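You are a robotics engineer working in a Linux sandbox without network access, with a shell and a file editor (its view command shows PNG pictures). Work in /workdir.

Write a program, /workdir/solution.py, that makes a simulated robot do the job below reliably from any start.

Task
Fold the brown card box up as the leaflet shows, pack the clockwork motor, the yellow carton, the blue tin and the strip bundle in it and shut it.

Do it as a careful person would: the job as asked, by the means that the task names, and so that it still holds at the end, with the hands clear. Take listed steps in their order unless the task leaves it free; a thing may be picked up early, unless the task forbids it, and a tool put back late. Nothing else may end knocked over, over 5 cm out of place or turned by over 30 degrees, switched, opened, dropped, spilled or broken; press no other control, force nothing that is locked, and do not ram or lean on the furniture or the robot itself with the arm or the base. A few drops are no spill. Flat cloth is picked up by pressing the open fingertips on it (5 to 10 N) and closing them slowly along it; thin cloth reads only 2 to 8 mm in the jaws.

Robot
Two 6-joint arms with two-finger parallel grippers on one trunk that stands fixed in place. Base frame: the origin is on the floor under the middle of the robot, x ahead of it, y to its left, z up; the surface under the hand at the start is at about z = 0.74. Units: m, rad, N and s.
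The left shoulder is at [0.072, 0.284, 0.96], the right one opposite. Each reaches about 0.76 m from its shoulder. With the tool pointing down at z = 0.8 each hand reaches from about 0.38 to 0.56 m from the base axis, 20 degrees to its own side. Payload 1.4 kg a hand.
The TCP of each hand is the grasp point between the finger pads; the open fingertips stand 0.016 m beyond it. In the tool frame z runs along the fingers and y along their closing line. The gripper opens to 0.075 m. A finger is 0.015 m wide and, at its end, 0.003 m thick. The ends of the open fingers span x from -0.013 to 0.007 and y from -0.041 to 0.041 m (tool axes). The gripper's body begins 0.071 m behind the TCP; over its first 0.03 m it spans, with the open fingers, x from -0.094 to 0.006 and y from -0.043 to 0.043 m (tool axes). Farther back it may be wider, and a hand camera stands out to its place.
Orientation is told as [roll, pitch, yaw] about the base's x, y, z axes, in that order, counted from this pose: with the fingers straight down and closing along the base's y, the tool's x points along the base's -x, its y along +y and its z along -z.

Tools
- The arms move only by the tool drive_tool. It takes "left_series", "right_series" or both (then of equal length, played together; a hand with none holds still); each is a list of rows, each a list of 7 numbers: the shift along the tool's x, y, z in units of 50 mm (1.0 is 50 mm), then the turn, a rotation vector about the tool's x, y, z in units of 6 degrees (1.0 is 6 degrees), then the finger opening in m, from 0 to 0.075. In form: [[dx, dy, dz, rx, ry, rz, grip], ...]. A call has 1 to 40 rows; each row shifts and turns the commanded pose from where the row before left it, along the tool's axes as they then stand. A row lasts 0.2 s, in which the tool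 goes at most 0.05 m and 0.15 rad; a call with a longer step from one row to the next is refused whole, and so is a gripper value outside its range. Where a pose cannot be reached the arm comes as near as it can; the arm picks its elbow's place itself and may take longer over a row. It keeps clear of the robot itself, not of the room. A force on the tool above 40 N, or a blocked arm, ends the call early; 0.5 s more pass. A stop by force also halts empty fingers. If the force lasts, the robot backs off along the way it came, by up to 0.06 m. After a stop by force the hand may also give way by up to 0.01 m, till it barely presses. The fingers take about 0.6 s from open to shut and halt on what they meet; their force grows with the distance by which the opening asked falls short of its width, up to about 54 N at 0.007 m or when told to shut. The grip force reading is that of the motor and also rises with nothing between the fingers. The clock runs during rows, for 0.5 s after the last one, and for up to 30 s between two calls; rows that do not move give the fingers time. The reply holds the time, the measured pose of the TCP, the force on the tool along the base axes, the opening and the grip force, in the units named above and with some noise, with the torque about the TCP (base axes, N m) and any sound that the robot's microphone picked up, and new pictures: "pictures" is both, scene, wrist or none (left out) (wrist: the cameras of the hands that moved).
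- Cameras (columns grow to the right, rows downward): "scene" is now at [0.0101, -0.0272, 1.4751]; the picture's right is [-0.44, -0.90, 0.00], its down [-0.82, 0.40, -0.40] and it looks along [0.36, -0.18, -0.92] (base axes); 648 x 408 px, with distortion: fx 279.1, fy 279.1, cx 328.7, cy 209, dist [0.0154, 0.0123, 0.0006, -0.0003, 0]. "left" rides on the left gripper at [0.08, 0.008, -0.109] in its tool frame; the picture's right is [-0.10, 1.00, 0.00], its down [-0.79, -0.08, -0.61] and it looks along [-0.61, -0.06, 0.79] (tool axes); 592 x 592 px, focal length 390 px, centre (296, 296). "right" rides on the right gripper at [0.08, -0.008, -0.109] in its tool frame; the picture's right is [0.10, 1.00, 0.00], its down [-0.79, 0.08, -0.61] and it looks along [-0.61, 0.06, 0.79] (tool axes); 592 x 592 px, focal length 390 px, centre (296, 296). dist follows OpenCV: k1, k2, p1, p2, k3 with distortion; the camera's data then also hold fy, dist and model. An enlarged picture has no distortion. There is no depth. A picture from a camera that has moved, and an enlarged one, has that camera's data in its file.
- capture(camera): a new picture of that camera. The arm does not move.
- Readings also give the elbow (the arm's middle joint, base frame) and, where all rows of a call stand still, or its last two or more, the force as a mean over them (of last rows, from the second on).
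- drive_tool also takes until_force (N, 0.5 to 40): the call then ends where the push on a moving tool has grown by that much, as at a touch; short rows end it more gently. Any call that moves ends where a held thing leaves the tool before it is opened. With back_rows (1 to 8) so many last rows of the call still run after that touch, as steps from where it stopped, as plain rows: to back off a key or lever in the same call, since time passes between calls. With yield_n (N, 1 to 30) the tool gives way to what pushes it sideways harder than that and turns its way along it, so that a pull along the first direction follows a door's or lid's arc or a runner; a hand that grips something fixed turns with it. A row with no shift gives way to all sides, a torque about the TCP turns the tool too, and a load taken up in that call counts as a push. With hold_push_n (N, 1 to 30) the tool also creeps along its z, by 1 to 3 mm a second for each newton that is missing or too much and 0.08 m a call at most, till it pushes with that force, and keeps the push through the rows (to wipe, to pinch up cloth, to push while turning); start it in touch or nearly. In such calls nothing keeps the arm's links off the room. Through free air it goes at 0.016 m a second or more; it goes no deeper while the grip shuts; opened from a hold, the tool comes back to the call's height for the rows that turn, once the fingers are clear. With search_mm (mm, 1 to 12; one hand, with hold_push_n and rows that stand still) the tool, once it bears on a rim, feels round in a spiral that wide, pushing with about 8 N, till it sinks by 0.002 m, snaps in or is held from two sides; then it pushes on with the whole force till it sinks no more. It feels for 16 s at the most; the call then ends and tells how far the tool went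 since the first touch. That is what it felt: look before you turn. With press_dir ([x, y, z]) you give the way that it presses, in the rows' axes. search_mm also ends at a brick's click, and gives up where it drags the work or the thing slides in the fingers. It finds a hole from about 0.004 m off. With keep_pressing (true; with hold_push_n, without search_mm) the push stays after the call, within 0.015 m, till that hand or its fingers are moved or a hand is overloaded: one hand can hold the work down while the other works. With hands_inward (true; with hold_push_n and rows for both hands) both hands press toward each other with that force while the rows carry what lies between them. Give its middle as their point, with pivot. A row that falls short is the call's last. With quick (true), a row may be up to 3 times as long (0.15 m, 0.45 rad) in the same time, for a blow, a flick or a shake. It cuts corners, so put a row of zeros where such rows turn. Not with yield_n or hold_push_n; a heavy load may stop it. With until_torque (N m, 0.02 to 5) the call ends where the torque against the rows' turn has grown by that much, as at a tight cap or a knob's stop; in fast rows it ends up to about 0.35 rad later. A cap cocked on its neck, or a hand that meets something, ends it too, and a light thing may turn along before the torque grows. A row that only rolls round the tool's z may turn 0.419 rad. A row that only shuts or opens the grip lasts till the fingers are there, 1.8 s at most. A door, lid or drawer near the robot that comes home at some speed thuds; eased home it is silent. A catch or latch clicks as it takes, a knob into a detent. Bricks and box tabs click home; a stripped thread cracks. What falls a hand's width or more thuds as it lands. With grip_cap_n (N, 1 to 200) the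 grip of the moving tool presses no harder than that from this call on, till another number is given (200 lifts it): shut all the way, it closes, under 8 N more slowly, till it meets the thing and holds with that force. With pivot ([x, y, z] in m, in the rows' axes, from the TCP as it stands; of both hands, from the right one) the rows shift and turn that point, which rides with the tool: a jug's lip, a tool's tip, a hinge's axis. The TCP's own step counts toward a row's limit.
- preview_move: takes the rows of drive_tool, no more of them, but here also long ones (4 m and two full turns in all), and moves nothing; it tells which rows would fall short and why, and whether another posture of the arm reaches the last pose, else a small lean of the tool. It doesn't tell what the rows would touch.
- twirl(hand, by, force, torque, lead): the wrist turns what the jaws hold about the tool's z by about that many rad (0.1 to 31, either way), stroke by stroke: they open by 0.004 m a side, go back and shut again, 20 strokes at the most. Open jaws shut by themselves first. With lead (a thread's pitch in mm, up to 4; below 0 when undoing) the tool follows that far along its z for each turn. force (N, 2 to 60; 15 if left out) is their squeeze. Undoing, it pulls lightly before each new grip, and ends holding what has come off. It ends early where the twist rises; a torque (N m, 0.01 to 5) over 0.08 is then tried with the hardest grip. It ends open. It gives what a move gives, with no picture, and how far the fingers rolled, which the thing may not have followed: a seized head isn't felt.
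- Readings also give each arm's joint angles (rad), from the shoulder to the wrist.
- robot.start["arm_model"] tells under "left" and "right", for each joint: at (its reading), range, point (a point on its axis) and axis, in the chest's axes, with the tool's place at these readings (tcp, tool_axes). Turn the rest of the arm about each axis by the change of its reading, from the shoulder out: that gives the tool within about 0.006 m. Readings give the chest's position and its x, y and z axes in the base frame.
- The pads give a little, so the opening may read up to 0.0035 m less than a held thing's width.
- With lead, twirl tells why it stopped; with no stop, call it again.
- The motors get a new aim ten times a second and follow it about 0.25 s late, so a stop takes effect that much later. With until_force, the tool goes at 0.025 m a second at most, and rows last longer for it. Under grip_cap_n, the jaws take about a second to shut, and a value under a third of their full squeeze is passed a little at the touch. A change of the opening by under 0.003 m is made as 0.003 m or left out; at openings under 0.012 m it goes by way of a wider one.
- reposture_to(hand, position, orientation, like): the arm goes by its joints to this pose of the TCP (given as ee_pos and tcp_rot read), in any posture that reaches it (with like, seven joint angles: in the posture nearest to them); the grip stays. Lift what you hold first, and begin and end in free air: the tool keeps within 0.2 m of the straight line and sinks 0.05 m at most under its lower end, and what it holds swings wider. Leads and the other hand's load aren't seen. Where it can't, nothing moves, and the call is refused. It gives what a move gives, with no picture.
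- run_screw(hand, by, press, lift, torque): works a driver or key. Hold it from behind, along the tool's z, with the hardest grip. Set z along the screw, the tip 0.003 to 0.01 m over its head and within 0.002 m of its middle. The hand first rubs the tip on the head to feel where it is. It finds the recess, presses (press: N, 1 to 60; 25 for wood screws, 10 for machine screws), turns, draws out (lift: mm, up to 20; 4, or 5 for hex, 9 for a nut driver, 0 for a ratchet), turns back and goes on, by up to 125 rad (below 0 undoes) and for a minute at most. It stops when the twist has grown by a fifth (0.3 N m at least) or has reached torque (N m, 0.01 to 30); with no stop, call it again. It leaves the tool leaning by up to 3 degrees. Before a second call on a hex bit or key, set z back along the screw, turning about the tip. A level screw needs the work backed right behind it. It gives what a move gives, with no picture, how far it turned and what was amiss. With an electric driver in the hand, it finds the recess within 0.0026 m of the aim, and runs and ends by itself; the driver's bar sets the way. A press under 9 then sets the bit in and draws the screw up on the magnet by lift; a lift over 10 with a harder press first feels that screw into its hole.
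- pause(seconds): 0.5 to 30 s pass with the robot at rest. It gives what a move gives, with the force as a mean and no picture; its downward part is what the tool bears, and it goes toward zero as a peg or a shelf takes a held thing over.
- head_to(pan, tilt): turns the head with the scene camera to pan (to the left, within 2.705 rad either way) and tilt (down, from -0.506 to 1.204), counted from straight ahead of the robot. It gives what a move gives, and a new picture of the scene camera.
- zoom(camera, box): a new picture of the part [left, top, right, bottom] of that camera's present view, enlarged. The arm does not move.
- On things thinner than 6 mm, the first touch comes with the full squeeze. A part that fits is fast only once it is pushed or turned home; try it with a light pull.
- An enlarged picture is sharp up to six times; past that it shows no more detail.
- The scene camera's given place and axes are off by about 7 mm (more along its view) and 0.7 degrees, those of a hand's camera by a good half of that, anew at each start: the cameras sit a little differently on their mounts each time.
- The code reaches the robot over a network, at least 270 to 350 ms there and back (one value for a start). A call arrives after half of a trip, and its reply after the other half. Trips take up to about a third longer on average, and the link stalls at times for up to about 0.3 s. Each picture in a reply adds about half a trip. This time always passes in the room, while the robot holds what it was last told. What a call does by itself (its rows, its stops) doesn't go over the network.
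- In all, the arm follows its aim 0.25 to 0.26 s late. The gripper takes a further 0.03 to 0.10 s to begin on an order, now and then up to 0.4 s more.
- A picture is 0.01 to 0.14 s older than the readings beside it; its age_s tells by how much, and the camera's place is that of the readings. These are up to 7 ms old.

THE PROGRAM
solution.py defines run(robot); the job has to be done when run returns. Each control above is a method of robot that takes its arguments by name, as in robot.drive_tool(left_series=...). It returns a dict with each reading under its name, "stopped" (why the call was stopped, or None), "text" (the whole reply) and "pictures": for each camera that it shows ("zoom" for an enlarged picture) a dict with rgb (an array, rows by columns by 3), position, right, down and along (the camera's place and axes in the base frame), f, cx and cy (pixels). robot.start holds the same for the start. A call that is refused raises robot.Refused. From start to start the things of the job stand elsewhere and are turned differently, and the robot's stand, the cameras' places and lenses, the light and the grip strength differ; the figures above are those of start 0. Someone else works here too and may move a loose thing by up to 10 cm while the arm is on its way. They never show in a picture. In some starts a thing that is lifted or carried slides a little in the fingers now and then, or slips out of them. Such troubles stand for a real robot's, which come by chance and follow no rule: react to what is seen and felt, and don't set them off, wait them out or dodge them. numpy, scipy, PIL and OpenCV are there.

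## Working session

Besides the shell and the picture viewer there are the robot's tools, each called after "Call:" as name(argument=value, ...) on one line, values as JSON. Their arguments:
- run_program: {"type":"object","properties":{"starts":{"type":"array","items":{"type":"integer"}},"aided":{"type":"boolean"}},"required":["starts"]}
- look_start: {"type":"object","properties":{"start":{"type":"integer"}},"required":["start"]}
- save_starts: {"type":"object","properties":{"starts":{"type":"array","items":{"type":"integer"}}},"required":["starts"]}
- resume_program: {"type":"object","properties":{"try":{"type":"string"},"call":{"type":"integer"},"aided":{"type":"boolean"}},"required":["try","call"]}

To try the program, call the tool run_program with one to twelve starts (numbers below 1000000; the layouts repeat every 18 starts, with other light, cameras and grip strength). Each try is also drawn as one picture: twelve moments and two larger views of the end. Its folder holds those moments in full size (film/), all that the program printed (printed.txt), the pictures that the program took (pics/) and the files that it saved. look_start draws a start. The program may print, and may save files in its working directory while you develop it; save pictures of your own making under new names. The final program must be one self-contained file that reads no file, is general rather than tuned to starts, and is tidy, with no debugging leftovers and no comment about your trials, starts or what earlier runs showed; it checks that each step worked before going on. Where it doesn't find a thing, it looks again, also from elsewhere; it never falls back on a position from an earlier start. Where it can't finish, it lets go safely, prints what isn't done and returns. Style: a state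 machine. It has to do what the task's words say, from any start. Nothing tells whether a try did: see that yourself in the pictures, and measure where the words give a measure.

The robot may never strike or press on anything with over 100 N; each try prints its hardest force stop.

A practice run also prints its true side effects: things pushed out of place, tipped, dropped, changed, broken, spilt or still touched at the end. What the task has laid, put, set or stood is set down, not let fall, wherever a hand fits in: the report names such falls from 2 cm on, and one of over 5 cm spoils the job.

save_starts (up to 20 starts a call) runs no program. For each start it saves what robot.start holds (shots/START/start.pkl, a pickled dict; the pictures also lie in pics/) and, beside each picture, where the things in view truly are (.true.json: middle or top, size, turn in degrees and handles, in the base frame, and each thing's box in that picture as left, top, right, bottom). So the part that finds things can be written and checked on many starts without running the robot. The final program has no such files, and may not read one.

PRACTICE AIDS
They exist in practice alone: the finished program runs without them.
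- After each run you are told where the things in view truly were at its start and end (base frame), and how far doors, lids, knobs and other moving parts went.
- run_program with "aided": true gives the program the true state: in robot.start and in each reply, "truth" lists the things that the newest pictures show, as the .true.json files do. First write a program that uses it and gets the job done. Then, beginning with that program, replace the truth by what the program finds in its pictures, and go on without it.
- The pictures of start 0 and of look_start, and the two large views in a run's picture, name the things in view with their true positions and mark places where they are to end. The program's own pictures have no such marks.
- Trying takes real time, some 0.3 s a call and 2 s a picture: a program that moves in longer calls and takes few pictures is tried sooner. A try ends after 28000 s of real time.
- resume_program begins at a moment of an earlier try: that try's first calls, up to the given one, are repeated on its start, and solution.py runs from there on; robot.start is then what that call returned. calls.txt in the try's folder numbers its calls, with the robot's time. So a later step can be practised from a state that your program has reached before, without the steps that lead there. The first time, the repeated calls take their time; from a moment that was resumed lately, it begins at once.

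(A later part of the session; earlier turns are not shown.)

```bash
cd /workdir && cat prog/5_arm.py prog/6_plan.py
```

```text
# ---------------------------------------------------------------- arms

OPEN = 0.075
FREE = (0, 0, 0)
APEX = np.array([0.006, 0.0, -0.002])


class Failed(Exception):
    """A step did not work out; it may name an earlier state that has to be done again."""

    def __init__(self, why, redo=None):
        super().__init__(why)
        self.redo = redo


class Goal:
    """A true fingertip pose, the opening, and the force with which the hand is to push there."""

    def __init__(self, p, R, grip=0.0, force=FREE):
        self.p, self.R, self.grip, self.force = np.array(p, float), R, grip, np.array(force, float)

    def but(self, shift=(0, 0, 0), **changes):
        return Goal(**(dict(p=self.p + shift, R=self.R, grip=self.grip, force=self.force) | changes))

    def toward(self, other, t):
        return Goal(self.p + t * (other.p - self.p), matrix(t * rotvec(other.R @ self.R.T)) @ self.R,
                    self.grip + t * (other.grip - self.grip), self.force + t * (other.force - self.force))


def above(goal, height, **changes):
    return goal.but(shift=(0, 0, height), force=FREE, **changes)


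class Arm:
    """Turns true poses into commands, and readings into true poses, with the arm's measured faults."""

    def __init__(self, hand, reply):
        self.hand = hand
        self.offset = np.zeros(6)
        self.mount = np.zeros(6)
        self.bias = np.zeros(3)
        self.rebase(reply)

    def reading(self, reply):
        R = Rot.from_euler('xyz', reply[self.hand + '_tcp_rot']).as_matrix() @ DOWN
        return np.array(reply[self.hand + '_ee_pos']) + TIP * R[:, 2], R

    def rebase(self, reply):
        self.command = self.reading(reply)
        self.update(reply)
        self.goal = Goal(self.p, self.R, self.opening)

    def update(self, reply):
        self.q = ik(self.hand, *self.reading(reply))[0]
        self.opening = reply[self.hand + '_opening']
        torque = STIFFNESS * (ik(self.hand, *self.command)[0] - self.q)
        self.sag = FLEX * (holding_torque(self.hand, self.q) + torque)
        self.p, self.R = fk(self.hand, self.q + self.offset - self.sag)[:2]
        self.p -= self.bias
        self.force = np.linalg.lstsq(jacobian(self.hand, self.q)[:3].T / [[4], [4], [4], [1], [1], [1]], torque / [4, 4, 4, 1, 1, 1], rcond=None)[0]

    def joints_for(self, goal):
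        q = ik(self.hand, goal.p + self.bias, goal.R)[0]
        torque = jacobian(self.hand, q)[:3].T @ goal.force
        return q - self.offset + FLEX * (holding_torque(self.hand, q) + torque) + torque / STIFFNESS

    def command_for(self, goal):
        return fk(self.hand, self.joints_for(goal))[:2]

    def row(self, goal):
        (p0, R0), (p1, R1) = self.command, self.command_for(goal)
        self.command, self.goal = (p1, R1), goal
        shift = R0.T @ (p1 - TIP * R1[:, 2] - p0 + TIP * R0[:, 2])
        return [*map(float, shift / 0.05), *map(float, rotvec(R0.T @ R1) / np.radians(6)), float(np.clip(goal.grip, 0, OPEN))]

    def camera_change(self, view, q, sag, offset, mount):
        """Shift and turn from where a hand camera is read to be to where it truly is."""
        (p0, R0), (p1, R1) = fk(self.hand, q)[:2], fk(self.hand, q + offset - sag)[:2]
        position = p1 + R1 @ (mount[:3] + matrix(mount[3:]) @ R0.T @ (view.position - p0))
        return np.r_[position - view.position, rotvec(R1 @ matrix(mount[3:]) @ R0.T)]

    def true_view(self, view):
        return view.moved(self.camera_change(view, self.q, self.sag, self.offset, self.mount))

    def measure_mount(self, view):
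        """Finds the camera's place against the open fingertips that it sees."""
        apexes = finger_apexes(view)
        if apexes is None:
            return None
        p, R = fk(self.hand, self.q)[:2]
        rays = np.array([view.ray(apex) @ R for apex in apexes])
        depth = np.linalg.lstsq(np.c_[-rays[0], rays[1]], [0, self.opening + 0.0026, 0], rcond=None)[0]
        error = APEX - (view.position - p) @ R - depth @ rays / 2
        return error if np.abs(error).max() < 0.012 else None


class Rig:
    """Both arms, the cameras, and what is known of the room."""

    def __init__(self, robot):
        self.robot = robot
        self.reply = robot.start
        self.arms = {hand: Arm(hand, robot.start) for hand in HANDS}
        self.gain = {camera: white_balance(camera, picture) for camera, picture in robot.start['pictures'].items()}
        self.scene = View(robot.start['pictures']['scene'], self.gain['scene'])
        self.scene_change = np.zeros(6)
        self.edge, self.wall = table_extent(self.scene)
        self.wall = max(self.wall, 0.36)
        self.box = self.leaflet = None
        self.things = {}
        self.clicks = 0

    def rows_needed(self, hand, a, b, pace, spin):
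        (p0, R0), (p1, R1) = self.arms[hand].command_for(a), self.arms[hand].command_for(b)
        return max(np.linalg.norm(p1 - p0) / pace, np.linalg.norm(rotvec(R0.T @ R1)) / spin)

    def plan(self, tracks, pace, spin):
        now = {hand: self.arms[hand].goal for hand in tracks}
        rows = {hand: [] for hand in tracks}
        for k in range(max(map(len, tracks.values()))):
            then = {hand: track[min(k, len(track) - 1)] for hand, track in tracks.items()}
            count = int(max(self.rows_needed(hand, now[hand], then[hand], pace, spin) for hand in tracks)) + 1
            for hand in tracks:
                rows[hand] += [now[hand].toward(then[hand], (i + 1) / count) for i in range(count)]
            now = then
        return rows

    def move(self, tracks, pace=0.035, spin=0.11, rest=0, carrying=False, **options):
        """Plays each hand's list of goals in step with the other's; pace and spin are per row, rest is in rows."""
        rows = {hand: goals + goals[-1:] * rest for hand, goals in self.plan(tracks, pace, spin).items()}
        restarts = 0
        while any(rows.values()):
            stop = self.drive({hand: goals[:40] for hand, goals in rows.items()}, options)
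            if stop is None:
                rows = {hand: goals[40:] for hand, goals in rows.items()}
                continue
            row = re.search(r'row (\d+)', stop)
            restarts += 1
            if carrying or 'left the tool' not in stop or row is None or restarts > 4:
                raise Failed('a move was cut short: ' + stop)
            rows = self.plan({hand: goals[int(row[1]) - 1:] for hand, goals in rows.items()}, pace, spin)

    def drive(self, rows, options):
        """One call of the arms' tool. Tells why it was cut short, if it was: the hands that moved then aim at where they are."""
        before = {hand: (arm.command, arm.goal) for hand, arm in self.arms.items()}
        series = {hand + '_series': [self.arms[hand].row(goal) for goal in goals] for hand, goals in rows.items()}
        try:
            self.reply = self.robot.drive_tool(**series, **options)
        except self.robot.Refused as refusal:
            for hand, arm in self.arms.items():
                arm.command, arm.goal = before[hand]
            raise Failed(f'a move was refused: {refusal}') from refusal
        self.clicks += sum(line.count('click') for line in self.reply['text'].splitlines() if line.startswith('heard'))
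        stop = self.reply['stopped'] or ('out of reach' if 'out of reach' in self.reply['text'] else None)
        for hand, arm in self.arms.items():
            (arm.rebase if stop and hand in rows else arm.update)(self.reply)
        return stop

    def settle(self, hand):
        """Gives a free arm its command as a whole pose, which clears what stops and long sums of steps have left in it."""
        arm = self.arms[hand]
        p, R = arm.command
        try:
            self.reply = self.robot.reposture_to(hand=hand, position=list(map(float, p - TIP * R[:, 2])),
                                                 orientation=list(map(float, Rot.from_matrix(R @ DOWN).as_euler('xyz'))),
                                                 like=list(self.reply[hand + '_joint angles']))
        except self.robot.Refused:
            arm.rebase(self.reply)
        arm.update(self.reply)

    def touch_down(self, hand, goal):
        """Lowers the fingertips on to the surface that their goal lies on, and learns how far their height is off."""
        self.move({hand: [goal.but(shift=(0, 0, -0.006), force=(0, 0, -1.5))]}, pace=0.012, rest=1)
        arm = self.arms[hand]
        error = np.clip(arm.p[2] - goal.p[2], -0.006, 0.009)
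        arm.bias[2] += error
        arm.goal = arm.goal.but(shift=(0, 0, -error))
        arm.update(self.reply)

    def hand_view(self, hand):
        return View(self.robot.capture(camera=hand)['pictures'][hand], self.gain[hand])

    def aim_head(self, pan, tilt):
        self.scene = View(self.robot.head_to(pan=pan, tilt=tilt)['pictures']['scene'], self.gain['scene'])
        self.scene_change = np.zeros(6)

    def wide_view(self):
        return View(self.robot.capture(camera='scene')['pictures']['scene'], self.gain['scene']).moved(self.scene_change)

    def close_view(self, points, margin=8):
        """The head camera's enlarged picture round some points."""
        pixels = self.scene.moved(self.scene_change).project(np.asarray(points))
        low, high = np.maximum(pixels.min(0) - margin, 0), np.minimum(pixels.max(0) + margin, self.scene.size)
        picture = self.robot.zoom(camera='scene', box=[int(v) for v in (*low, *high)])['pictures']['zoom']
        return View(picture, self.gain['scene']).moved(self.scene_change)

    def hidden(self, view):
        """Where the arms and the robot's plate stand in a picture of the head camera."""
        plate = np.array([(x, y, 0.89) for x in (0.05, 0.162) for y in (-0.42, 0.42)])
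        mask = silhouette(view, plate, 0, view.rgb.shape[:2])
        for arm in self.arms.values():
            middles, radii = beads(capsules(arm.hand, arm.q + arm.offset, arm.opening), 12)
            sizes = (radii + 0.015) * view.focal[0] / np.maximum((middles - view.position) @ view.axes[2], 0.05)
            for pixel, size in zip(np.clip(view.project(middles), -1e4, 1e4), sizes):
                cv2.circle(mask, (int(pixel[0]), int(pixel[1])), int(size), 1, -1)
        return mask > 0


def calibrate(rig, box, shots):
    """Fits the blank's place and the faults of arms and cameras to the places found for the cameras."""
    guess = box.pose

    def misfit(x):
        centre, spin = box.origin + [x[0], x[1], 0], rot(Z, x[2])
        parts = [x[3:6] / 0.005, x[6:9] / 0.008]
        for i in range(2):
            parts += [x[9 + 9 * i:15 + 9 * i] / [0.01, 0.01, 0.025, 0.03, 0.03, 0.04], x[15 + 9 * i:18 + 9 * i] / 0.005]
        for hand, view, q, sag, found, weight in shots:
            if hand is None:
                change = x[3:9]
            else:
                arm, own = rig.arms[hand], x[9 + 9 * HANDS.index(hand):][:9]
                change = arm.camera_change(view, q, sag, own[:6], np.r_[arm.mount[:3], own[6:]])
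            position = box.origin + spin.T @ (view.position + change[:3] - centre)
            parts.append(weight @ np.r_[position - view.position - found[:3], rotvec(spin.T @ matrix(change[3:]) @ matrix(found[3:]).T)])
        return np.concatenate(parts)

    fit = least_squares(misfit, np.zeros(27), loss='soft_l1', f_scale=2.0, x_scale=0.005, max_nfev=20)
    x = fit.x
    rig.scene_change = x[3:9]
    for i, hand in enumerate(HANDS):
        arm = rig.arms[hand]
        arm.offset, arm.mount[3:] = x[9 + 9 * i:15 + 9 * i], x[15 + 9 * i:18 + 9 * i]
        arm.goal = Goal(*fk(hand, ik(hand, *arm.command)[0] + arm.offset - arm.sag)[:2], arm.goal.grip)
        arm.update(rig.reply)
    return Box(guess[0] + x[0], guess[1] + x[1], guess[2] + np.degrees(x[2]))


def shot(rig, hand, view, box):
    """One picture's evidence for calibrate, or None if the blank's outline is not found in it."""
    if hand is None:
        found, play = locate_camera(view, box, (20, 8, 4, 3), np.repeat([0.01, 0.015], 3)), 1e-8 * np.eye(6)
        q = sag = None
    else:
        found = locate_camera(view, box, (45, 25, 12, 6, 3, 3), np.repeat([0.012, 0.06], 3))
        q, sag = rig.arms[hand].q, rig.arms[hand].sag
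        _, _, places, axes = fk(hand, q)
        lever = np.vstack([np.cross(axes, view.position - places).T, axes.T])
        play = lever @ lever.T * 0.0025 ** 2 + 1e-7 * np.eye(6)
    if found is None:
        return None
    spread = np.linalg.inv(found[1] + np.eye(6)) + play
    return hand, view, q, sag, found[0], np.linalg.cholesky(np.linalg.inv(spread)).T


# ---------------------------------------------------------------- poses

AHEAD = Box(0, 0, 180)
BLADE = np.array([(6 - t * (13 + 0.75 * h), s * (3 + 0.123 * h), -h) for h in range(0, 80, 5) for t in np.linspace(0, 1, 5) for s in (1, -1)])


def cos_sin(degrees):
    return np.cos(np.radians(degrees)), np.sin(np.radians(degrees))


def other_hand(hand):
    return HANDS[1 - HANDS.index(hand)]


def attitude(box, hand, lean, pitch, yaw):
    """Tool axes: the hand leans to its own side, pitches away from the robot, and has its camera toward the robot at yaw 0."""
    return box.tool(-SIDE[hand] * yaw, SIDE[hand] * lean, pitch)


def fingertip(box, point, R, grip=0.0, force=FREE, pad=None):
    """A goal in the box's axes for the shut fingertips, or for the tip of the finger on the side that pad points to."""
    p = box.at(*point) - 0.005 * np.clip(-5 * R[2, 0], -1, 1) * R[:, 0]
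    if pad is not None:
        p -= np.sign(R[:, 1] @ box.R @ pad) * grip / 2 * R[:, 1]
    return Goal(p, R, grip, box.R @ np.array(force, float))


def finger(box, hand, point, lean, pitch, yaw, grip=0.0, force=FREE, pad=None):
    return fingertip(box, point, attitude(box, hand, lean, pitch, yaw), grip, force, pad)


def lengthwise(box, hand, y, z, lean, pitch, grip, force=FREE, pad=None):
    """A goal on the blank's middle line with the jaws closing along it; pad is the outer finger unless it is given."""
    R = turn(box.R @ X, SIDE[hand] * lean) @ box.tool(0, 0, pitch)
    return fingertip(box, (0, y, z), R, grip, force, -SIDE[hand] * Y if pad is None else pad)


def first_touch(box, name, spot, R):
    """Where the shut fingers, with their tips at a spot of the flat blank, reach deepest into a panel's outer face (mm)."""
    M, shift = box.frame(name)
    local = np.vstack([(box.on(name, (*spot, 0)) + BLADE @ R.T / 1000 - shift) @ M * 1000, (*spot, 0)])
    local = local[inside(PANELS[name][3], local)]
    return local[local[:, 2].argmax()]


def against(box, name, spot, R, force=0.0, gap=0.0):
    """A goal for the shut fingers to lie against a panel's outer face."""
    inward = box.frame(name)[0][:, 2]
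    return Goal(box.on(name, (*spot, -first_touch(box, name, spot, R)[2] - gap)), R, 0.0, inward * force)


def clamp(box, name, spot, facing, slant, grip=0.0, force=FREE):
    """A goal for the jaws on both faces of a panel, reaching in from the lid's end of the blank."""
    R = box.frame(name)[0] @ turn(Z, slant) @ np.column_stack([facing * X, facing * Z, -Y])
    return Goal(box.on(name, (*spot, CARD / 2)) + 0.003 * R[:, 0], R, grip, box.R @ np.array(force, float))


# ---------------------------------------------------------------- planning


def panel_points(name, step=14.0):
    corners = np.array(PANELS[name][3], float)
    grid = np.stack(np.meshgrid(*[np.arange(a + 3, b, step) for a, b in zip(corners.min(0), corners.max(0))]), -1).reshape(-1, 2)
    points = np.vstack([grid[inside(corners, grid)], EDGES[name][0][::2], corners])
    return np.c_[points, np.full(len(points), CARD / 2)]


POINTS = {name: panel_points(name) for name in PANELS}
NOTHING = np.empty((0, 3))


def card_points(box):
    return np.vstack([box.on(name, POINTS[name]) for name in PANELS])


def raised_card(*boxes):
    points = np.vstack([card_points(box) for box in boxes])
    return points[points[:, 2] > TABLE + 0.015]


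def thing_points(things):
    """Points on the tops of the things."""
    points = [NOTHING]
    for name, thing in things.items():
        rim = corners_of(name)[1::2]
        rim = np.vstack([rim + t * (np.roll(rim, 1, 0) - rim) for t in np.arange(0, 1, len(rim) / 16)])
        points.append(thing.on('base', np.vstack([rim, rim * [0.5, 0.5, 1]])))
    return np.vstack(points)


def leaflet_distance(rig, points):
    if rig.leaflet is None:
        return np.ones(len(points))
    beyond, along, height = rig.leaflet.local(points).T / 1000
    return np.max([0.24 * height - beyond, np.abs(along) - LEAFLET, height - 0.32], 0)


def links(rig, hand, goals):
    """Capsules of an arm at its goals, both where it is told to go and where it comes to lie."""
    postures = [(rig.arms[hand].joints_for(goal), goal.grip) for goal in goals]
    postures += [(ik(hand, goal.p, goal.R)[0], goal.grip) for goal in goals if goal.force.any()]
    return np.vstack([capsules(hand, *posture) for posture in postures])


def room(rig, hand, goals, other=None, avoid=NOTHING, handled=NOTHING, load=0.0):
    """The least room (m) that an arm has at these goals: to its joints' ends, the robot, the room and the other arm's links.

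    The whole arm, and a load of the given radius, keeps off the points to avoid; only the fingers may meet handled ones."""
    arm = rig.arms[hand]
    trees = [cKDTree(points) for points in (avoid, handled)]
    least = np.inf
    for goal in goals:
        told, (lies, play) = arm.joints_for(goal), ik(hand, goal.p, goal.R)
        least = min(least, 0.15 * min(play, (told - Q_LOW).min(), (Q_HIGH - told).min(), told[2] - FORE_BEND - 0.15))
        if least < -0.02:
            return least
        told, lies = capsules(hand, told, goal.grip), capsules(hand, lies, goal.grip)
        (body, radii), (fingers, widths) = beads(lies[2:-4]), beads(lies[-4:], 9)
        whole, sizes = np.vstack([body, fingers, goal.p]), np.r_[radii, widths, load]
        least = min(least, body_clearance(told), body_clearance(lies), (body[:, 2] - radii).min() - TABLE - 0.005,
                    rig.wall + 0.02 - (body[:, 1] + radii).max(), (leaflet_distance(rig, whole) - sizes).min(),
                    (trees[0].query(whole, distance_upper_bound=0.09)[0] - sizes).min(),
                    (trees[1].query(body, distance_upper_bound=0.09)[0] - radii).min())
        if other is not None:
            least = min(least, clearance(np.vstack([told, lies]), other) - 0.01)
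    return least


def choose(room_of, *ranges, enough=0.02):
    """Settings, one from each range, that leave enough room or else the most; a range lists its values by preference."""
    picks = (0,) * len(ranges)
    known = {}

    def merit(picks):
        if picks not in known:
            known[picks] = min(room_of(*[values[k] for values, k in zip(ranges, picks)]), enough) - 0.0006 * sum(picks)
        return known[picks]

    while merit(picks) < enough - 0.001:
        best = max([picks[:i] + (k,) + picks[i + 1:] for i, values in enumerate(ranges) for k in range(len(values))], key=merit)
        if merit(best) <= merit(picks) < enough / 5:
            best = max(map(tuple, np.random.default_rng(len(known)).integers(list(map(len, ranges)), size=(40, len(ranges)))), key=merit)
        if merit(best) <= merit(picks):
            break
        picks = best
    return [values[k] for values, k in zip(ranges, picks)]


def travel(rig, hand, goal, load=0.0, **options):
    """Takes a hand through free air to a goal, on an arch over what is in the way."""
    start = rig.arms[hand].goal
    q0, q1 = ik(hand, start.p, start.R)[0], ik(hand, goal.p, goal.R)[0]
    other = links(rig, other_hand(hand), [rig.arms[other_hand(hand)].goal])
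    card = NOTHING if rig.box is None else raised_card(rig.box)

    def way(up, ahead, aside):
        goals = []
        for t in np.linspace(0, 1, 11)[1:]:
            p, R = fk(hand, q0 + t * (q1 - q0))[:2]
            grip = start.grip + t * (goal.grip - start.grip)
            goals.append(Goal(p + np.sin(np.pi * t) ** 0.7 * np.array([ahead, aside, up]) * (t < 1), R, grip))
        return goals

    def space(*arch):
        goals = way(*arch)[:-1]
        return min(room(rig, hand, goals, other, card, load=load), min(g.p[2] for g in goals) - TABLE - 0.025 - load)

    rig.move({hand: way(*choose(space, (0, 0.03, 0.06, 0.1, 0.14), (0, 0.04, -0.04, 0.08, -0.08), (0, 0.05, -0.05)))},
             pace=0.045, spin=0.14, carrying=load > 0, **options)


def lag(rig, hand):
    """How far, on the level, a hand has come to rest short of its goal."""
    return (rig.arms[hand].goal.p - rig.arms[hand].p) * (X + Y)


def park(rig, hand):
    """Takes a hand out of the head camera's view of the table."""
    arm = rig.arms[hand]
    place = (0.33, min(rig.wall - 0.13, 0.36) if hand == 'left' else -0.44, 1.03)
    for _ in range(2):
        if np.linalg.norm(arm.goal.p - place) < 0.01:
            return
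        travel(rig, hand, Goal(place, attitude(AHEAD, hand, 0, 15, 0), arm.goal.grip))
        rig.settle(hand)


def let_go(rig):
    """Frees both hands from whatever they hold or press on, and parks them."""
    for hand, arm in rig.arms.items():
        for _ in range(3):
            try:
                if arm.p[2] < TABLE + 0.25:
                    grip = min(arm.opening + 0.02, OPEN) if arm.opening > 0.001 else 0.0
                    here = Goal(arm.p, arm.R, grip)
                    rig.move({hand: [here, here, here.but(shift=0.02 * Z - 0.06 * arm.R[:, 2])]}, pace=0.02, grip_cap_n=200)
                park(rig, hand)
                break
            except Failed as trouble:
                print(f'letting go: {trouble}')


class Stroke:
    """Goals that a hand runs through in one go. It may have to end at its goal, with card in the jaws, or by finding the table."""

    def __init__(self, *goals, pace=0.035, rest=0, arrives=False, grips=False, lands=False):
        self.goals, self.pace, self.rest = list(goals), pace, rest
        self.arrives, self.grips, self.lands = arrives, grips, lands


def key_goals(strokes):
    return strokes[0].goals[:1] + [goal for stroke in strokes for goal in stroke.goals[::-2]]


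def play(rig, hand, strokes):
    for stroke in strokes:
        if stroke.lands:
            rig.touch_down(hand, *stroke.goals)
        else:
            rig.move({hand: stroke.goals}, pace=stroke.pace, rest=stroke.rest)
        if stroke.arrives and np.linalg.norm(lag(rig, hand)) > 0.03:
            raise Failed('the hand was held up on its way')
        if stroke.grips and not 0.0008 < rig.arms[hand].opening < 0.012:
            raise Failed('the jaws did not get the card')


def perform(rig, hand, strokes):
    travel(rig, hand, strokes[0].goals[0])
    play(rig, hand, strokes)


def arrange(rig, hand, strokes, ways, hold, stances, card):
    """Settings for one hand's strokes and for the other hand's hold that keep them clear of each other and of the room."""
    helper, things = other_hand(hand), thing_points(rig.things) - 0.01 * Z
    avoid, other = np.vstack([things, card]), None
    for _ in range(2):
        way = choose(lambda *way: room(rig, hand, key_goals(strokes(*way)), other, things), *ways, enough=0.012)
        busy = links(rig, hand, key_goals(strokes(*way)))
        stance = choose(lambda *stance: room(rig, helper, [hold(*stance)], busy, avoid), *stances)
        other = links(rig, helper, [hold(*stance)])
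        if clearance(busy, other) > 0.012:
            break
    return way, stance
```

```bash
cd /workdir && sed -n 1,400p prog/7_steps.py
```

```text
# ---------------------------------------------------------------- looking

SURVEY = ((90, 70, 0, 10, 0.23, 32), (110, 90, 30, 0, 0.3, 20), (100, 45, 20, 20, 0.33, 20), (90, 0, 25, 10, 0.3, 20),
          (120, 10, -5, 20, 0.28, 20), (30, 30, 10, 10, 0.23, 32))


def sight_of(rig, box, margin=0):
    corners = [box.at(x, y, z) for x in (-155 - margin, 155 + margin) for y in (-205 - margin, 340 + margin) for z in (0, 60)]
    view = rig.close_view(np.vstack([corners, card_points(box)]), 3)
    return Sight(view, rig.hidden(view), rig.leaflet)


def look(rig, *groups):
    """Measures the box's pose and the given creases; looks round wider if it is not where it was."""
    sight = sight_of(rig, rig.box)
    box = sight.fit(rig.box, groups)
    if sight.misfit(box) > 0.06:
        moved = sight_of(rig, rig.box, 130).search(rig.box)
        other = sight_of(rig, moved, 15)
        moved = other.fit(moved, groups)
        if other.misfit(moved) < sight.misfit(box):
            sight, box = other, moved
        if sight.misfit(box) > 0.25:
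            raise Failed('the box cannot be made out')
    rig.box = box
    return box.angles


def check_unmoved(rig):
    sight = sight_of(rig, rig.box)
    if sight.misfit(rig.box) > 0.1:
        raise Failed('the box has moved')


def looking_at(rig, hand, target, yaw, lean, pitch, distance, off_axis):
    """A pose near the one given from which the hand's camera has target this far off the fingers' direction, or None."""
    c, s = cos_sin(off_axis)
    other = links(rig, other_hand(hand), [rig.arms[other_hand(hand)].goal])

    def goal(*change):
        R = attitude(AHEAD, hand, *np.add((lean, pitch, yaw), change))
        return Goal(target - R @ ([0.08, 0, -0.125] + distance * np.array([-s, 0, c])), R, OPEN)

    def space(*change):
        return min(room(rig, hand, [goal(*change)], other, raised_card(rig.box)), goal(*change).p[2] - TABLE - 0.04)

    change = choose(space, (0, 10, -10, 20), (0, 10, -10, 20, -20, 30, -30), (0, 20, -20, 40, -40))
    return goal(*change) if space(*change) > 0.008 else None


def on_table(rig, place):
    beyond, along, _ = rig.leaflet.local(place) / 1000
    on_leaflet = beyond > 0.02 and abs(along) < LEAFLET + 0.5 * beyond
    return not on_leaflet and rig.edge - 0.02 < place[0] < 0.85 and -0.8 < place[1] < rig.wall + 0.05


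def survey(rig):
    """Finds the blank, the table, the leaflet and the things, and calibrates cameras and arms on the blank's outline."""
    first = rig.scene
    for hand in HANDS:
        park(rig, hand)
    for pan in (-0.1, -0.35, 0.15):
        rig.aim_head(pan, 1.1)
        box = find_blank(rig.scene)
        view = box and rig.close_view(blank_outline(box)[0])
        shots = [box and shot(rig, None, view, box)]
        if shots[0]:
            break
    else:
        raise Failed('the flat blank is not in view')
    rig.box = box = calibrate(rig, box, shots)
    shots = [shot(rig, None, view, box)]
    rig.leaflet = find_leaflet(rig.scene.moved(rig.scene_change), rig.hidden(rig.scene))
    for hand, arm in rig.arms.items():
        mounts = []
        for along, *pose in SURVEY:
            goal = looking_at(rig, hand, box.at(0, 70 - SIDE[hand] * along, 0), *pose)
            if goal is not None:
                travel(rig, hand, goal)
                view = rig.hand_view(hand)
                mounts.append(arm.measure_mount(view))
                shots.append(shot(rig, hand, view, box))
        arm.mount[:3] = np.mean([mount for mount in mounts if mount is not None] or [np.zeros(3)], 0)
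        park(rig, hand)
    shots = [found for found in shots if found]
    rig.box = calibrate(rig, box, shots)
    check_unmoved(rig)
    if min(sum(found[0] == hand for found in shots) for hand in HANDS) < 2:
        raise Failed('a hand camera saw too little of the blank')
    scene = rig.scene.moved(rig.scene_change)
    rig.leaflet = find_leaflet(scene, rig.hidden(scene))
    rig.edge, end = table_extent(scene)
    rig.wall = max(rig.wall, end)
    for name in SIZES:
        found = [measure_thing(view, name, partial(on_table, rig)) for view in (scene, first)]
        if any(found):
            rig.things[name] = max(filter(None, found), key=lambda sighting: sighting[1])[0]


# ---------------------------------------------------------------- holding and shifting the box

RIM = np.vstack([np.c_[EDGES[name][0][::3], np.zeros(len(EDGES[name][0][::3]))] for name in PANELS])
FINGER_ROOM = np.array([(0, -215, 0), (0, -250, 0), (0, 350, 0), (0, 385, 0), (165, 20, 0), (-165, -25, 0)])
STANCES = ((25, 15, 35, 5, 45), (0, 10, -10, 20, -20, 30), (90, 70, 110, 50, 130))


def table_edge(rig, box):
    """How far the table reaches toward the robot from the middle of the base, across the near side (mm)."""
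    return box.local(np.array([rig.edge, box.at(150, 20, 0)[1], TABLE]))[0]


def awkwardness(rig, box, things):
    """How badly a place suits the folding. A flat blank also needs room for the finger that first lifts its near edge."""
    flat = rig.box.angles['near'] < 40
    x, y, yaw = box.pose
    rim, edge = box.on('base', RIM), table_edge(rig, box)
    leaflet = 1000 * leaflet_distance(rig, rim).min()
    gaps = [1000 * things.query(points[:, :2], distance_upper_bound=0.03)[0].min() for points in (rim, box.on('base', FINGER_ROOM))]
    shortfalls = [(6, (372 if flat else 345) - 1000 * x), (2, 1000 * x - 460), (6, 6 - leaflet), (0.3 if flat else 2, 28 - leaflet),
                  (3, 100 - edge), (3 * flat, min(edge - 124, 178 - edge)), (2, 12 - gaps[0]), (0.7, 25 - gaps[1])]
    return 200 * abs(x - 0.41) + 100 * abs(y + 0.01) + 2 * abs(yaw - 180) + sum(weight * max(short, 0) for weight, short in shortfalls)


def slide(rig, target, push=8.0):
    """Draws the blank over the table with a fingertip of each hand."""
    start, tracks = rig.box, {}
    for hand, y in (('left', -45), ('right', 200)):
        way = (target.at(0, y, 0) - start.at(0, y, 0))
        pull = 0.5 * push * way / (np.linalg.norm(way) + 0.005)

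        def track(*stance):
            steps = [finger(Box(*(start.pose + t * (target.pose - start.pose))), hand, (0, y, CARD), *stance, force=(0, 0, -push))
                     for t in np.linspace(0, 1, 5)]
            return steps[:1] + [goal.but(force=goal.force + pull) for goal in steps]

        other = links(rig, 'left', tracks['left'][::5]) if tracks else None
        tracks[hand] = track(*choose(lambda *stance: room(rig, hand, track(*stance)[::5], other, raised_card(start)), *STANCES))
    for hand in HANDS:
        perform(rig, hand, [Stroke(above(tracks[hand][0], 0.09), above(tracks[hand][0], 0.02))])
    check_unmoved(rig)
    rig.move({hand: [above(track[0], 0.002), track[0]] for hand, track in tracks.items()}, pace=0.012)
    landed = {hand: lag(rig, hand) for hand in HANDS}
    rig.move(tracks, pace=0.012, rest=1)
    for _ in range(3):
        short = {hand: tracks[hand][-1].p - arm.goal.p + lag(rig, hand) - landed[hand] for hand, arm in rig.arms.items()}
        if max(map(np.linalg.norm, short.values())) < 0.004:
            break
        rig.move({hand: [arm.goal.but(shift=short[hand])] for hand, arm in rig.arms.items()}, pace=0.008, rest=1)
    rig.move({hand: [Goal(arm.p + height * Z, arm.goal.R) for height in (0.003, 0.09)] for hand, arm in rig.arms.items()}, pace=0.02)
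    rig.box = Box(*(start.pose + 0.85 * (target.pose - start.pose)), start.angles)
    for hand in HANDS:
        park(rig, hand)
    look(rig)


def place_blank(rig, slack):
    things = cKDTree(thing_points(rig.things)[:, :2])
    places = [Box(x, y, yaw) for x in np.arange(0.345, 0.475, 0.005) for y in np.arange(-0.13, 0.12, 0.02) for yaw in (175, 180, 185)]
    target = min(places, key=lambda place: awkwardness(rig, place, things))
    for count in range(6):
        if awkwardness(rig, rig.box, things) < awkwardness(rig, target, things) + slack * (1 + count / 2):
            return
        slide(rig, target)


def hold_down(rig, hand, goal):
    perform(rig, hand, [Stroke(above(goal, 0.09), above(goal, 0.015))])
    check_unmoved(rig)
    rig.move({hand: [above(goal, 0.004), goal]}, pace=0.02)


def lift_off(rig, hand):
    goal = rig.arms[hand].goal
    rig.move({hand: [above(goal, 0.005), above(goal, 0.09)]})
    park(rig, hand)


@contextmanager
def base_held(rig, strokes, ways, *shapes, brace=0.0):
    """The right hand presses the base down. Yields the settings for the left one's strokes, which take the card through the shapes."""
    def hold(x, y, *stance):
        return finger(rig.box, 'right', (x, y, CARD), *stance, force=(0, 0, -17))

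    card = raised_card(rig.box, *map(rig.box.folded, shapes))
    way, stance = arrange(rig, 'left', strokes, ways, hold, ((-15, 0, 15), (45, 60, 30), (30, 40, 20, 48), *STANCES[1:]), card)
    hold_down(rig, 'right', hold(*stance))
    if brace:
        rig.move({'right': [hold(*stance).but(force=rig.box.R @ [brace, 0, -17])]})
    yield way
    rig.box = rig.box.folded(shapes[-1])
    park(rig, 'left')
    lift_off(rig, 'right')


def work_on_base(rig, strokes, ways, *shapes, brace=0.0):
    with base_held(rig, strokes, ways, *shapes, brace=brace) as way:
        perform(rig, 'left', strokes(*way))


def on_front_wall(box, pitch=15, lean=0, z=22, grip=0.0, force=FREE):
    R = attitude(box, 'left', lean, pitch, 0)
    return Goal(box.at(10, -78.2, z) + 0.003 * R[:, 0], R, grip, box.R @ np.array(force, float))


def grasp_front_wall(rig, pitch):
    grasp = partial(on_front_wall, rig.box, pitch)
    perform(rig, 'left', [Stroke(grasp(z=110, grip=0.05), grasp(z=75, grip=0.05))])
    check_unmoved(rig)
    play(rig, 'left', [Stroke(grasp(grip=0.05)), Stroke(grasp(grip=0.014), grasp(), rest=2, grips=True)])


def release_front_wall(rig):
    goal = rig.arms['left'].goal.but(force=FREE)
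    rig.move({'left': [goal, goal.but(grip=0.035), goal.but(grip=0.035), above(goal, 0.08, grip=0.035)]}, pace=0.025)
    park(rig, 'left')


def work_on_tray(rig, strokes, ways, shape):
    """The right hand does its strokes while the left one holds the tray down by its front wall."""
    def hold(pitch):
        return on_front_wall(rig.box, pitch, force=(0, 0, -16))

    way, stance = arrange(rig, 'right', strokes, ways, hold, ((15, 25, 5, 35, -5),), NOTHING)
    grasp_front_wall(rig, *stance)
    rig.move({'left': [hold(*stance)]}, rest=1)
    look(rig)
    perform(rig, 'right', strokes(*way))
    rig.box = rig.box.folded(shape)
    park(rig, 'right')
    release_front_wall(rig)


# ---------------------------------------------------------------- folding the tray


def raise_near_side(rig):
    """Tips the blank up about its far crease, which starts that crease; then grips the near side and folds it in the air."""
    place_blank(rig, 14)
    box = rig.box
    overhangs = table_edge(rig, box) < 145

    def rim(lean, x, z, pitch=8, grip=0.04, force=FREE):
        return finger(box, 'right', (x, 20, z), lean, pitch, 90, grip, force, X)

    def lift(lean, grip, tilt, pitch, depth, push, bears=True):
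        (c, s), (along, sideways) = cos_sin(tilt), cos_sin(pitch)
        force = push * np.array([-c, 0, -s]) + bears * min(1.5, 0.07 * tilt + 0.3) * np.array([-s, 0, c])
        return rim(lean, -91.5 + 238 * c - depth * sideways, 238 * s - depth * along, pitch, grip, force)

    def grasp(lean, tilt, fold, grip=0.0, up=23, force=FREE):
        (c, s), (along, rise) = cos_sin(tilt), cos_sin(tilt + fold)
        point = (-91.5 + 183 * c + up * along, 20, 1.5 + 183 * s + up * rise)
        return finger(box, 'right', point, lean, 90 - tilt - fold, 90, grip, force)

    def tip_up(lean):
        low, drag, scoop = -8 if overhangs else -2.5, partial(lift, lean, 0.04), partial(lift, lean - 3, 0.06)
        return [Stroke(rim(lean, 156, 80), rim(lean, 156, 10)),
                Stroke(rim(lean, 156, 0), lands=not overhangs),
                Stroke(rim(lean, 156, low), rim(lean, 141, low), rim(lean, 145, low, force=(-6, 0, -1)), pace=0.006),
                Stroke(*[drag(tilt, 8, 0, min(11, 7 + tilt / 6)) for tilt in (4, 9, 15, 22, 30, 36)], pace=0.015),
                Stroke(*[drag(tilt, 8, 0, 4, False) for tilt in (30, 20)], rim(lean, 150, 60, 10), rim(lean, 160, 30, 12, 0.06), pace=0.022),
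                Stroke(*[rim(lean, x, low + 1.5, 12, 0.06, (-push, 0, 0)) for x, push in ((156, 0), (141, 0), (143, 4))], pace=0.01),
                Stroke(*[scoop(*k) for k in ((8, 25, 5, 4), (15, 45, 10, 4), (22, 50, 28, 1), (32, 52, 30, 0), (42, 48, 32, 0), (55, 35, 32, 0))],
                       pace=0.015),
                Stroke(lift(lean - 3, 0.0, 55, 35, 32, 0), rest=2, grips=True)]

    def fold(lean):
        at = partial(grasp, lean)
        return [Stroke(*[at(*k, force=(0, 0, -2)) for k in ((25, 45), (8, 75), (0, 100), (0, 120), (0, 129))], pace=0.025, rest=5),
                Stroke(at(0, 110), at(0, 80), at(0, 80, 0.03), at(0, 80, 0.03, 80), pace=0.025)]

    def hold(y, *stance):
        return finger(box, 'left', (-120, y, CARD), *stance, force=(0, 0, -15))

    crease = box.at(-91.5, 0, 0)
    tipped = (card_points(box) - crease) @ turn(box.R @ Y, -52).T + crease
    way, stance = arrange(rig, 'right', tip_up, ((28, 35, 22, 42),), hold, ((0, -20, 20), STANCES[0], (10, 0, 20, 30), STANCES[2]),
                          tipped[tipped[:, 2] > TABLE + 0.05])
    hold_down(rig, 'left', hold(*stance))
    rig.move({'left': [hold(*stance).but(force=box.R @ [2, 0, -15])]})
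    perform(rig, 'right', tip_up(*way))
    lean, = choose(lambda lean: room(rig, 'right', key_goals(fold(lean))), (25, 35, 45))
    rig.move({'left': [above(hold(*stance), 0.005), above(hold(*stance), 0.07).but(shift=box.R @ [0, -0.07, 0])],
              'right': [grasp(way[0], 50, 6), grasp(lean, 42, 15)]})
    park(rig, 'left')
    play(rig, 'right', fold(lean))
    rig.box = box.folded({'near': 68, 'far': 26})
    park(rig, 'right')


def side_push(box, side, y, turns, angle, force=0.0, gap=0.0):
    return against(box.folded({side: angle}), side, (134 if side == 'near' else -134, y), attitude(box, 'left', *turns), force, gap)


def crease_side(rig, side):
    """Presses a side far past upright and keeps it there, so that it springs back to upright."""
    place_blank(rig, 40)
    box, start = rig.box, rig.box.angles[side]

    def strokes(y, lean, pitch, yaw):
        push = partial(side_push, box, side, y, (lean, pitch, yaw))

        def shove(angle, gap=0):
            (c, s), (along, sideways), (ahead, up) = cos_sin(angle), cos_sin(pitch + 7), cos_sin(min(90 - angle, 20))
            point = (-94.5 - 55.3 * c - 1.5 * s - 14 * sideways - gap, y, max(1.5 + 55.3 * s - 1.5 * c - 14 * along, 3))
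            force = min(5.5, 0.2 * (angle - start)) * np.array([ahead, 0, up]) / (ahead * s + up * c)
            return finger(box, 'left', point, lean, pitch, yaw, force=force)

        if side == 'far' and start < 55:
            first, rise = shove(start, 10), [shove(angle) for angle in np.linspace(start, 90, 7)] + [push(120, 5)]
        else:
            first, rise = push(start - 8, gap=10), [push(angle, (angle - start) / 20) for angle in np.linspace(start, 130, 4)]
        return [Stroke(above(first, 0.07), first), Stroke(*rise, pace=0.015),
                Stroke(push(135, 4), push(142, 10), push(152, 15), pace=0.012, rest=20),
                Stroke(push(135, 3), push(110), push(80, gap=10), above(push(80, gap=10), 0.06), pace=0.025)]

    pitches = (5, 10, 15, 20, 25) if side == 'far' else (15, 25, 5, -5)
    ears = {side + ' front ear': -18, side + ' back ear': -18}
    work_on_base(rig, strokes, ((-25, -40), (30, 20, 40), pitches, (90, 105, 75)), {side: 140}, ears | {side: 87}, brace=-3 * (side == 'far'))


def right_side(rig, side):
    """Brings a side upright again that the folding of its ear has pushed outward."""
    box = rig.box

    def strokes(y, *turns):
        push = partial(side_push, box, side, y, turns)
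        return [Stroke(above(push(72, gap=10), 0.06), push(72, gap=10)), Stroke(push(82), push(97, 3), pace=0.012, rest=3),
                Stroke(push(85, gap=10), above(push(85, gap=10), 0.06), pace=0.025)]

    work_on_base(rig, strokes, ((-25, -40), (30, 20, 40), (15, 25, 5, -5), (90, 105, 75)), {side: 87})


def ear_strokes(box, hand, ear, spot, start, *turns):
    """Pushes an ear round, low down so that its side stays upright, and keeps it far past square."""
    def push(angle, force=None, gap=0):
        force = np.clip(0.08 * (angle - start), 0, 1.5) if force is None else force
        return against(box.folded({ear: angle}), ear, spot, attitude(box, hand, *turns), force, gap)

    return [Stroke(above(push(start, gap=14), 0.08), push(start, gap=14)),
            Stroke(*map(push, np.linspace(start, 152, 10)), pace=0.015, rest=20, arrives=True),
            Stroke(push(120, 0.5), push(95, 0), push(78, 0, 6), above(push(78, 0, 6), 0.08), pace=0.025)]


def fold_front_ear(rig, side):
    box, ear = rig.box, side + ' front ear'
    start = -25 if box.angles[ear] < 15 else box.angles[ear] - 15
    ways = ((35, 28, 42), (15, 25, 8, 0), (90, 110, 70, 130)) if side == 'near' else ((45, 38, 52), (10, 20, 0), (30, 10, 50))
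    strokes = partial(ear_strokes, box, 'left', ear, (102 if side == 'near' else -102, -127), start)
    work_on_base(rig, strokes, ways, {ear: 85})


def raise_front_wall(rig):
    """Drags the front edge up till its creases give, scoops it, and stands the wall up."""
    box = rig.box

    def strokes(pitch):
        def at(y, z, lean, grip, force=FREE):
            return lengthwise(box, 'left', y, z, lean, pitch, grip, force)

        def rim(y, z, lean=8, force=FREE):
            return lengthwise(box, 'left', y, z, lean, pitch - 15, 0.04, force)

        def drag(angle, lean, push, bears=True):
            c, s = cos_sin(angle)
            force = push * np.array([0, c, -s]) + bears * min(2.5, 0.15 * angle + 0.3) * np.array([0, s, c])
            return rim(-81.5 - 115 * c, 115 * s, lean, force)

        def chain(front, top, grip=0.0, push=0, depth=28):
            _, y, z = box.local(box.folded({'front': front, 'top': top, 'inner': 0}).on('inner', (0, -197 + depth, CARD / 2)))
            c, s = cos_sin(front)
            return at(y, z, 90 - front - top, grip, (0, push * s, push * c))

        return [Stroke(rim(-207, 90), rim(-207, 10)), Stroke(rim(-207, 0), lands=True),
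                Stroke(rim(-207, -2), rim(-191, -2.5), rim(-195, -2.5, force=(0, 6, -1)), pace=0.006),
                Stroke(*[drag(angle, 8 - angle / 5, min(9, 7 + angle / 8)) for angle in (4, 9, 15, 22, 32)], pace=0.01, rest=2),
                Stroke(drag(20, 4, 4, False), drag(10, 4, 1, False), rim(-210, 20), at(-215, 20, 45, 0.05), at(-210, 1, 45, 0.05), pace=0.025),
                Stroke(at(-192, 1, 45, 0.05), at(-180, 6, 48, 0.05), at(-168, 16, 48, 0.05), chain(0, 45, 0.05), chain(0, 45),
                       pace=0.01, rest=2, grips=True),
                Stroke(*[chain(front, top, 0, push) for front, top, push in ((15, 40, 4), (35, 35, 4), (60, 30, 3), (80, 25, 2), (87, 25, 2))],
                       pace=0.015),
                Stroke(chain(70, 25), chain(55, 25, 0.04), chain(55, 25, 0.04, depth=-25), pace=0.015)]

    work_on_base(rig, strokes, ((15, 25, 35),), {'front': 90, 'top': 25}, {'front': 46, 'top': 18, 'inner': 0})


def fold_inner_wall(rig):
    """Rolls the inner wall over the ears and pinches it flat against the front wall, low down where that takes least force."""
    box, arm = rig.box, rig.arms['left']
    rolled = box.angles['top'] + box.angles['inner']
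    _, out, up = box.local(box.on('inner', (0, -197 if rolled < 55 else -180, 0)))

    def at(pitch, y, z, lean, grip, force=FREE):
        return lengthwise(box, 'left', y, z, lean, pitch, grip, force, Y)

    def roll(pitch):
        path = ((55, -120, 90, 20, 0.06, (0, 1, 0)), (55, -85, 95, 15, 0.06, (0, 2, 0)), (55, -58, 86, 10, 0.06, (0, 2, -1)),
                (75, -44, 70, 5, 0.06, (0, 0, -3)), (100, -42, 56, 5, 0.06, (0, -1, -4)), (999, -43, 42, 0, 0.06, (0, -2, -5)),
                (999, -48, 30, 0, 0.055, (0, -3, -5)), (999, -56, 14, 0, 0.04, (0, 0, -8)))
        start = ((out - 25, up + 40, 25), (out - 15, up - 14, 25)) if rolled < 55 else [(max(out, -60) if rolled > 150 else out, z, 10)
```

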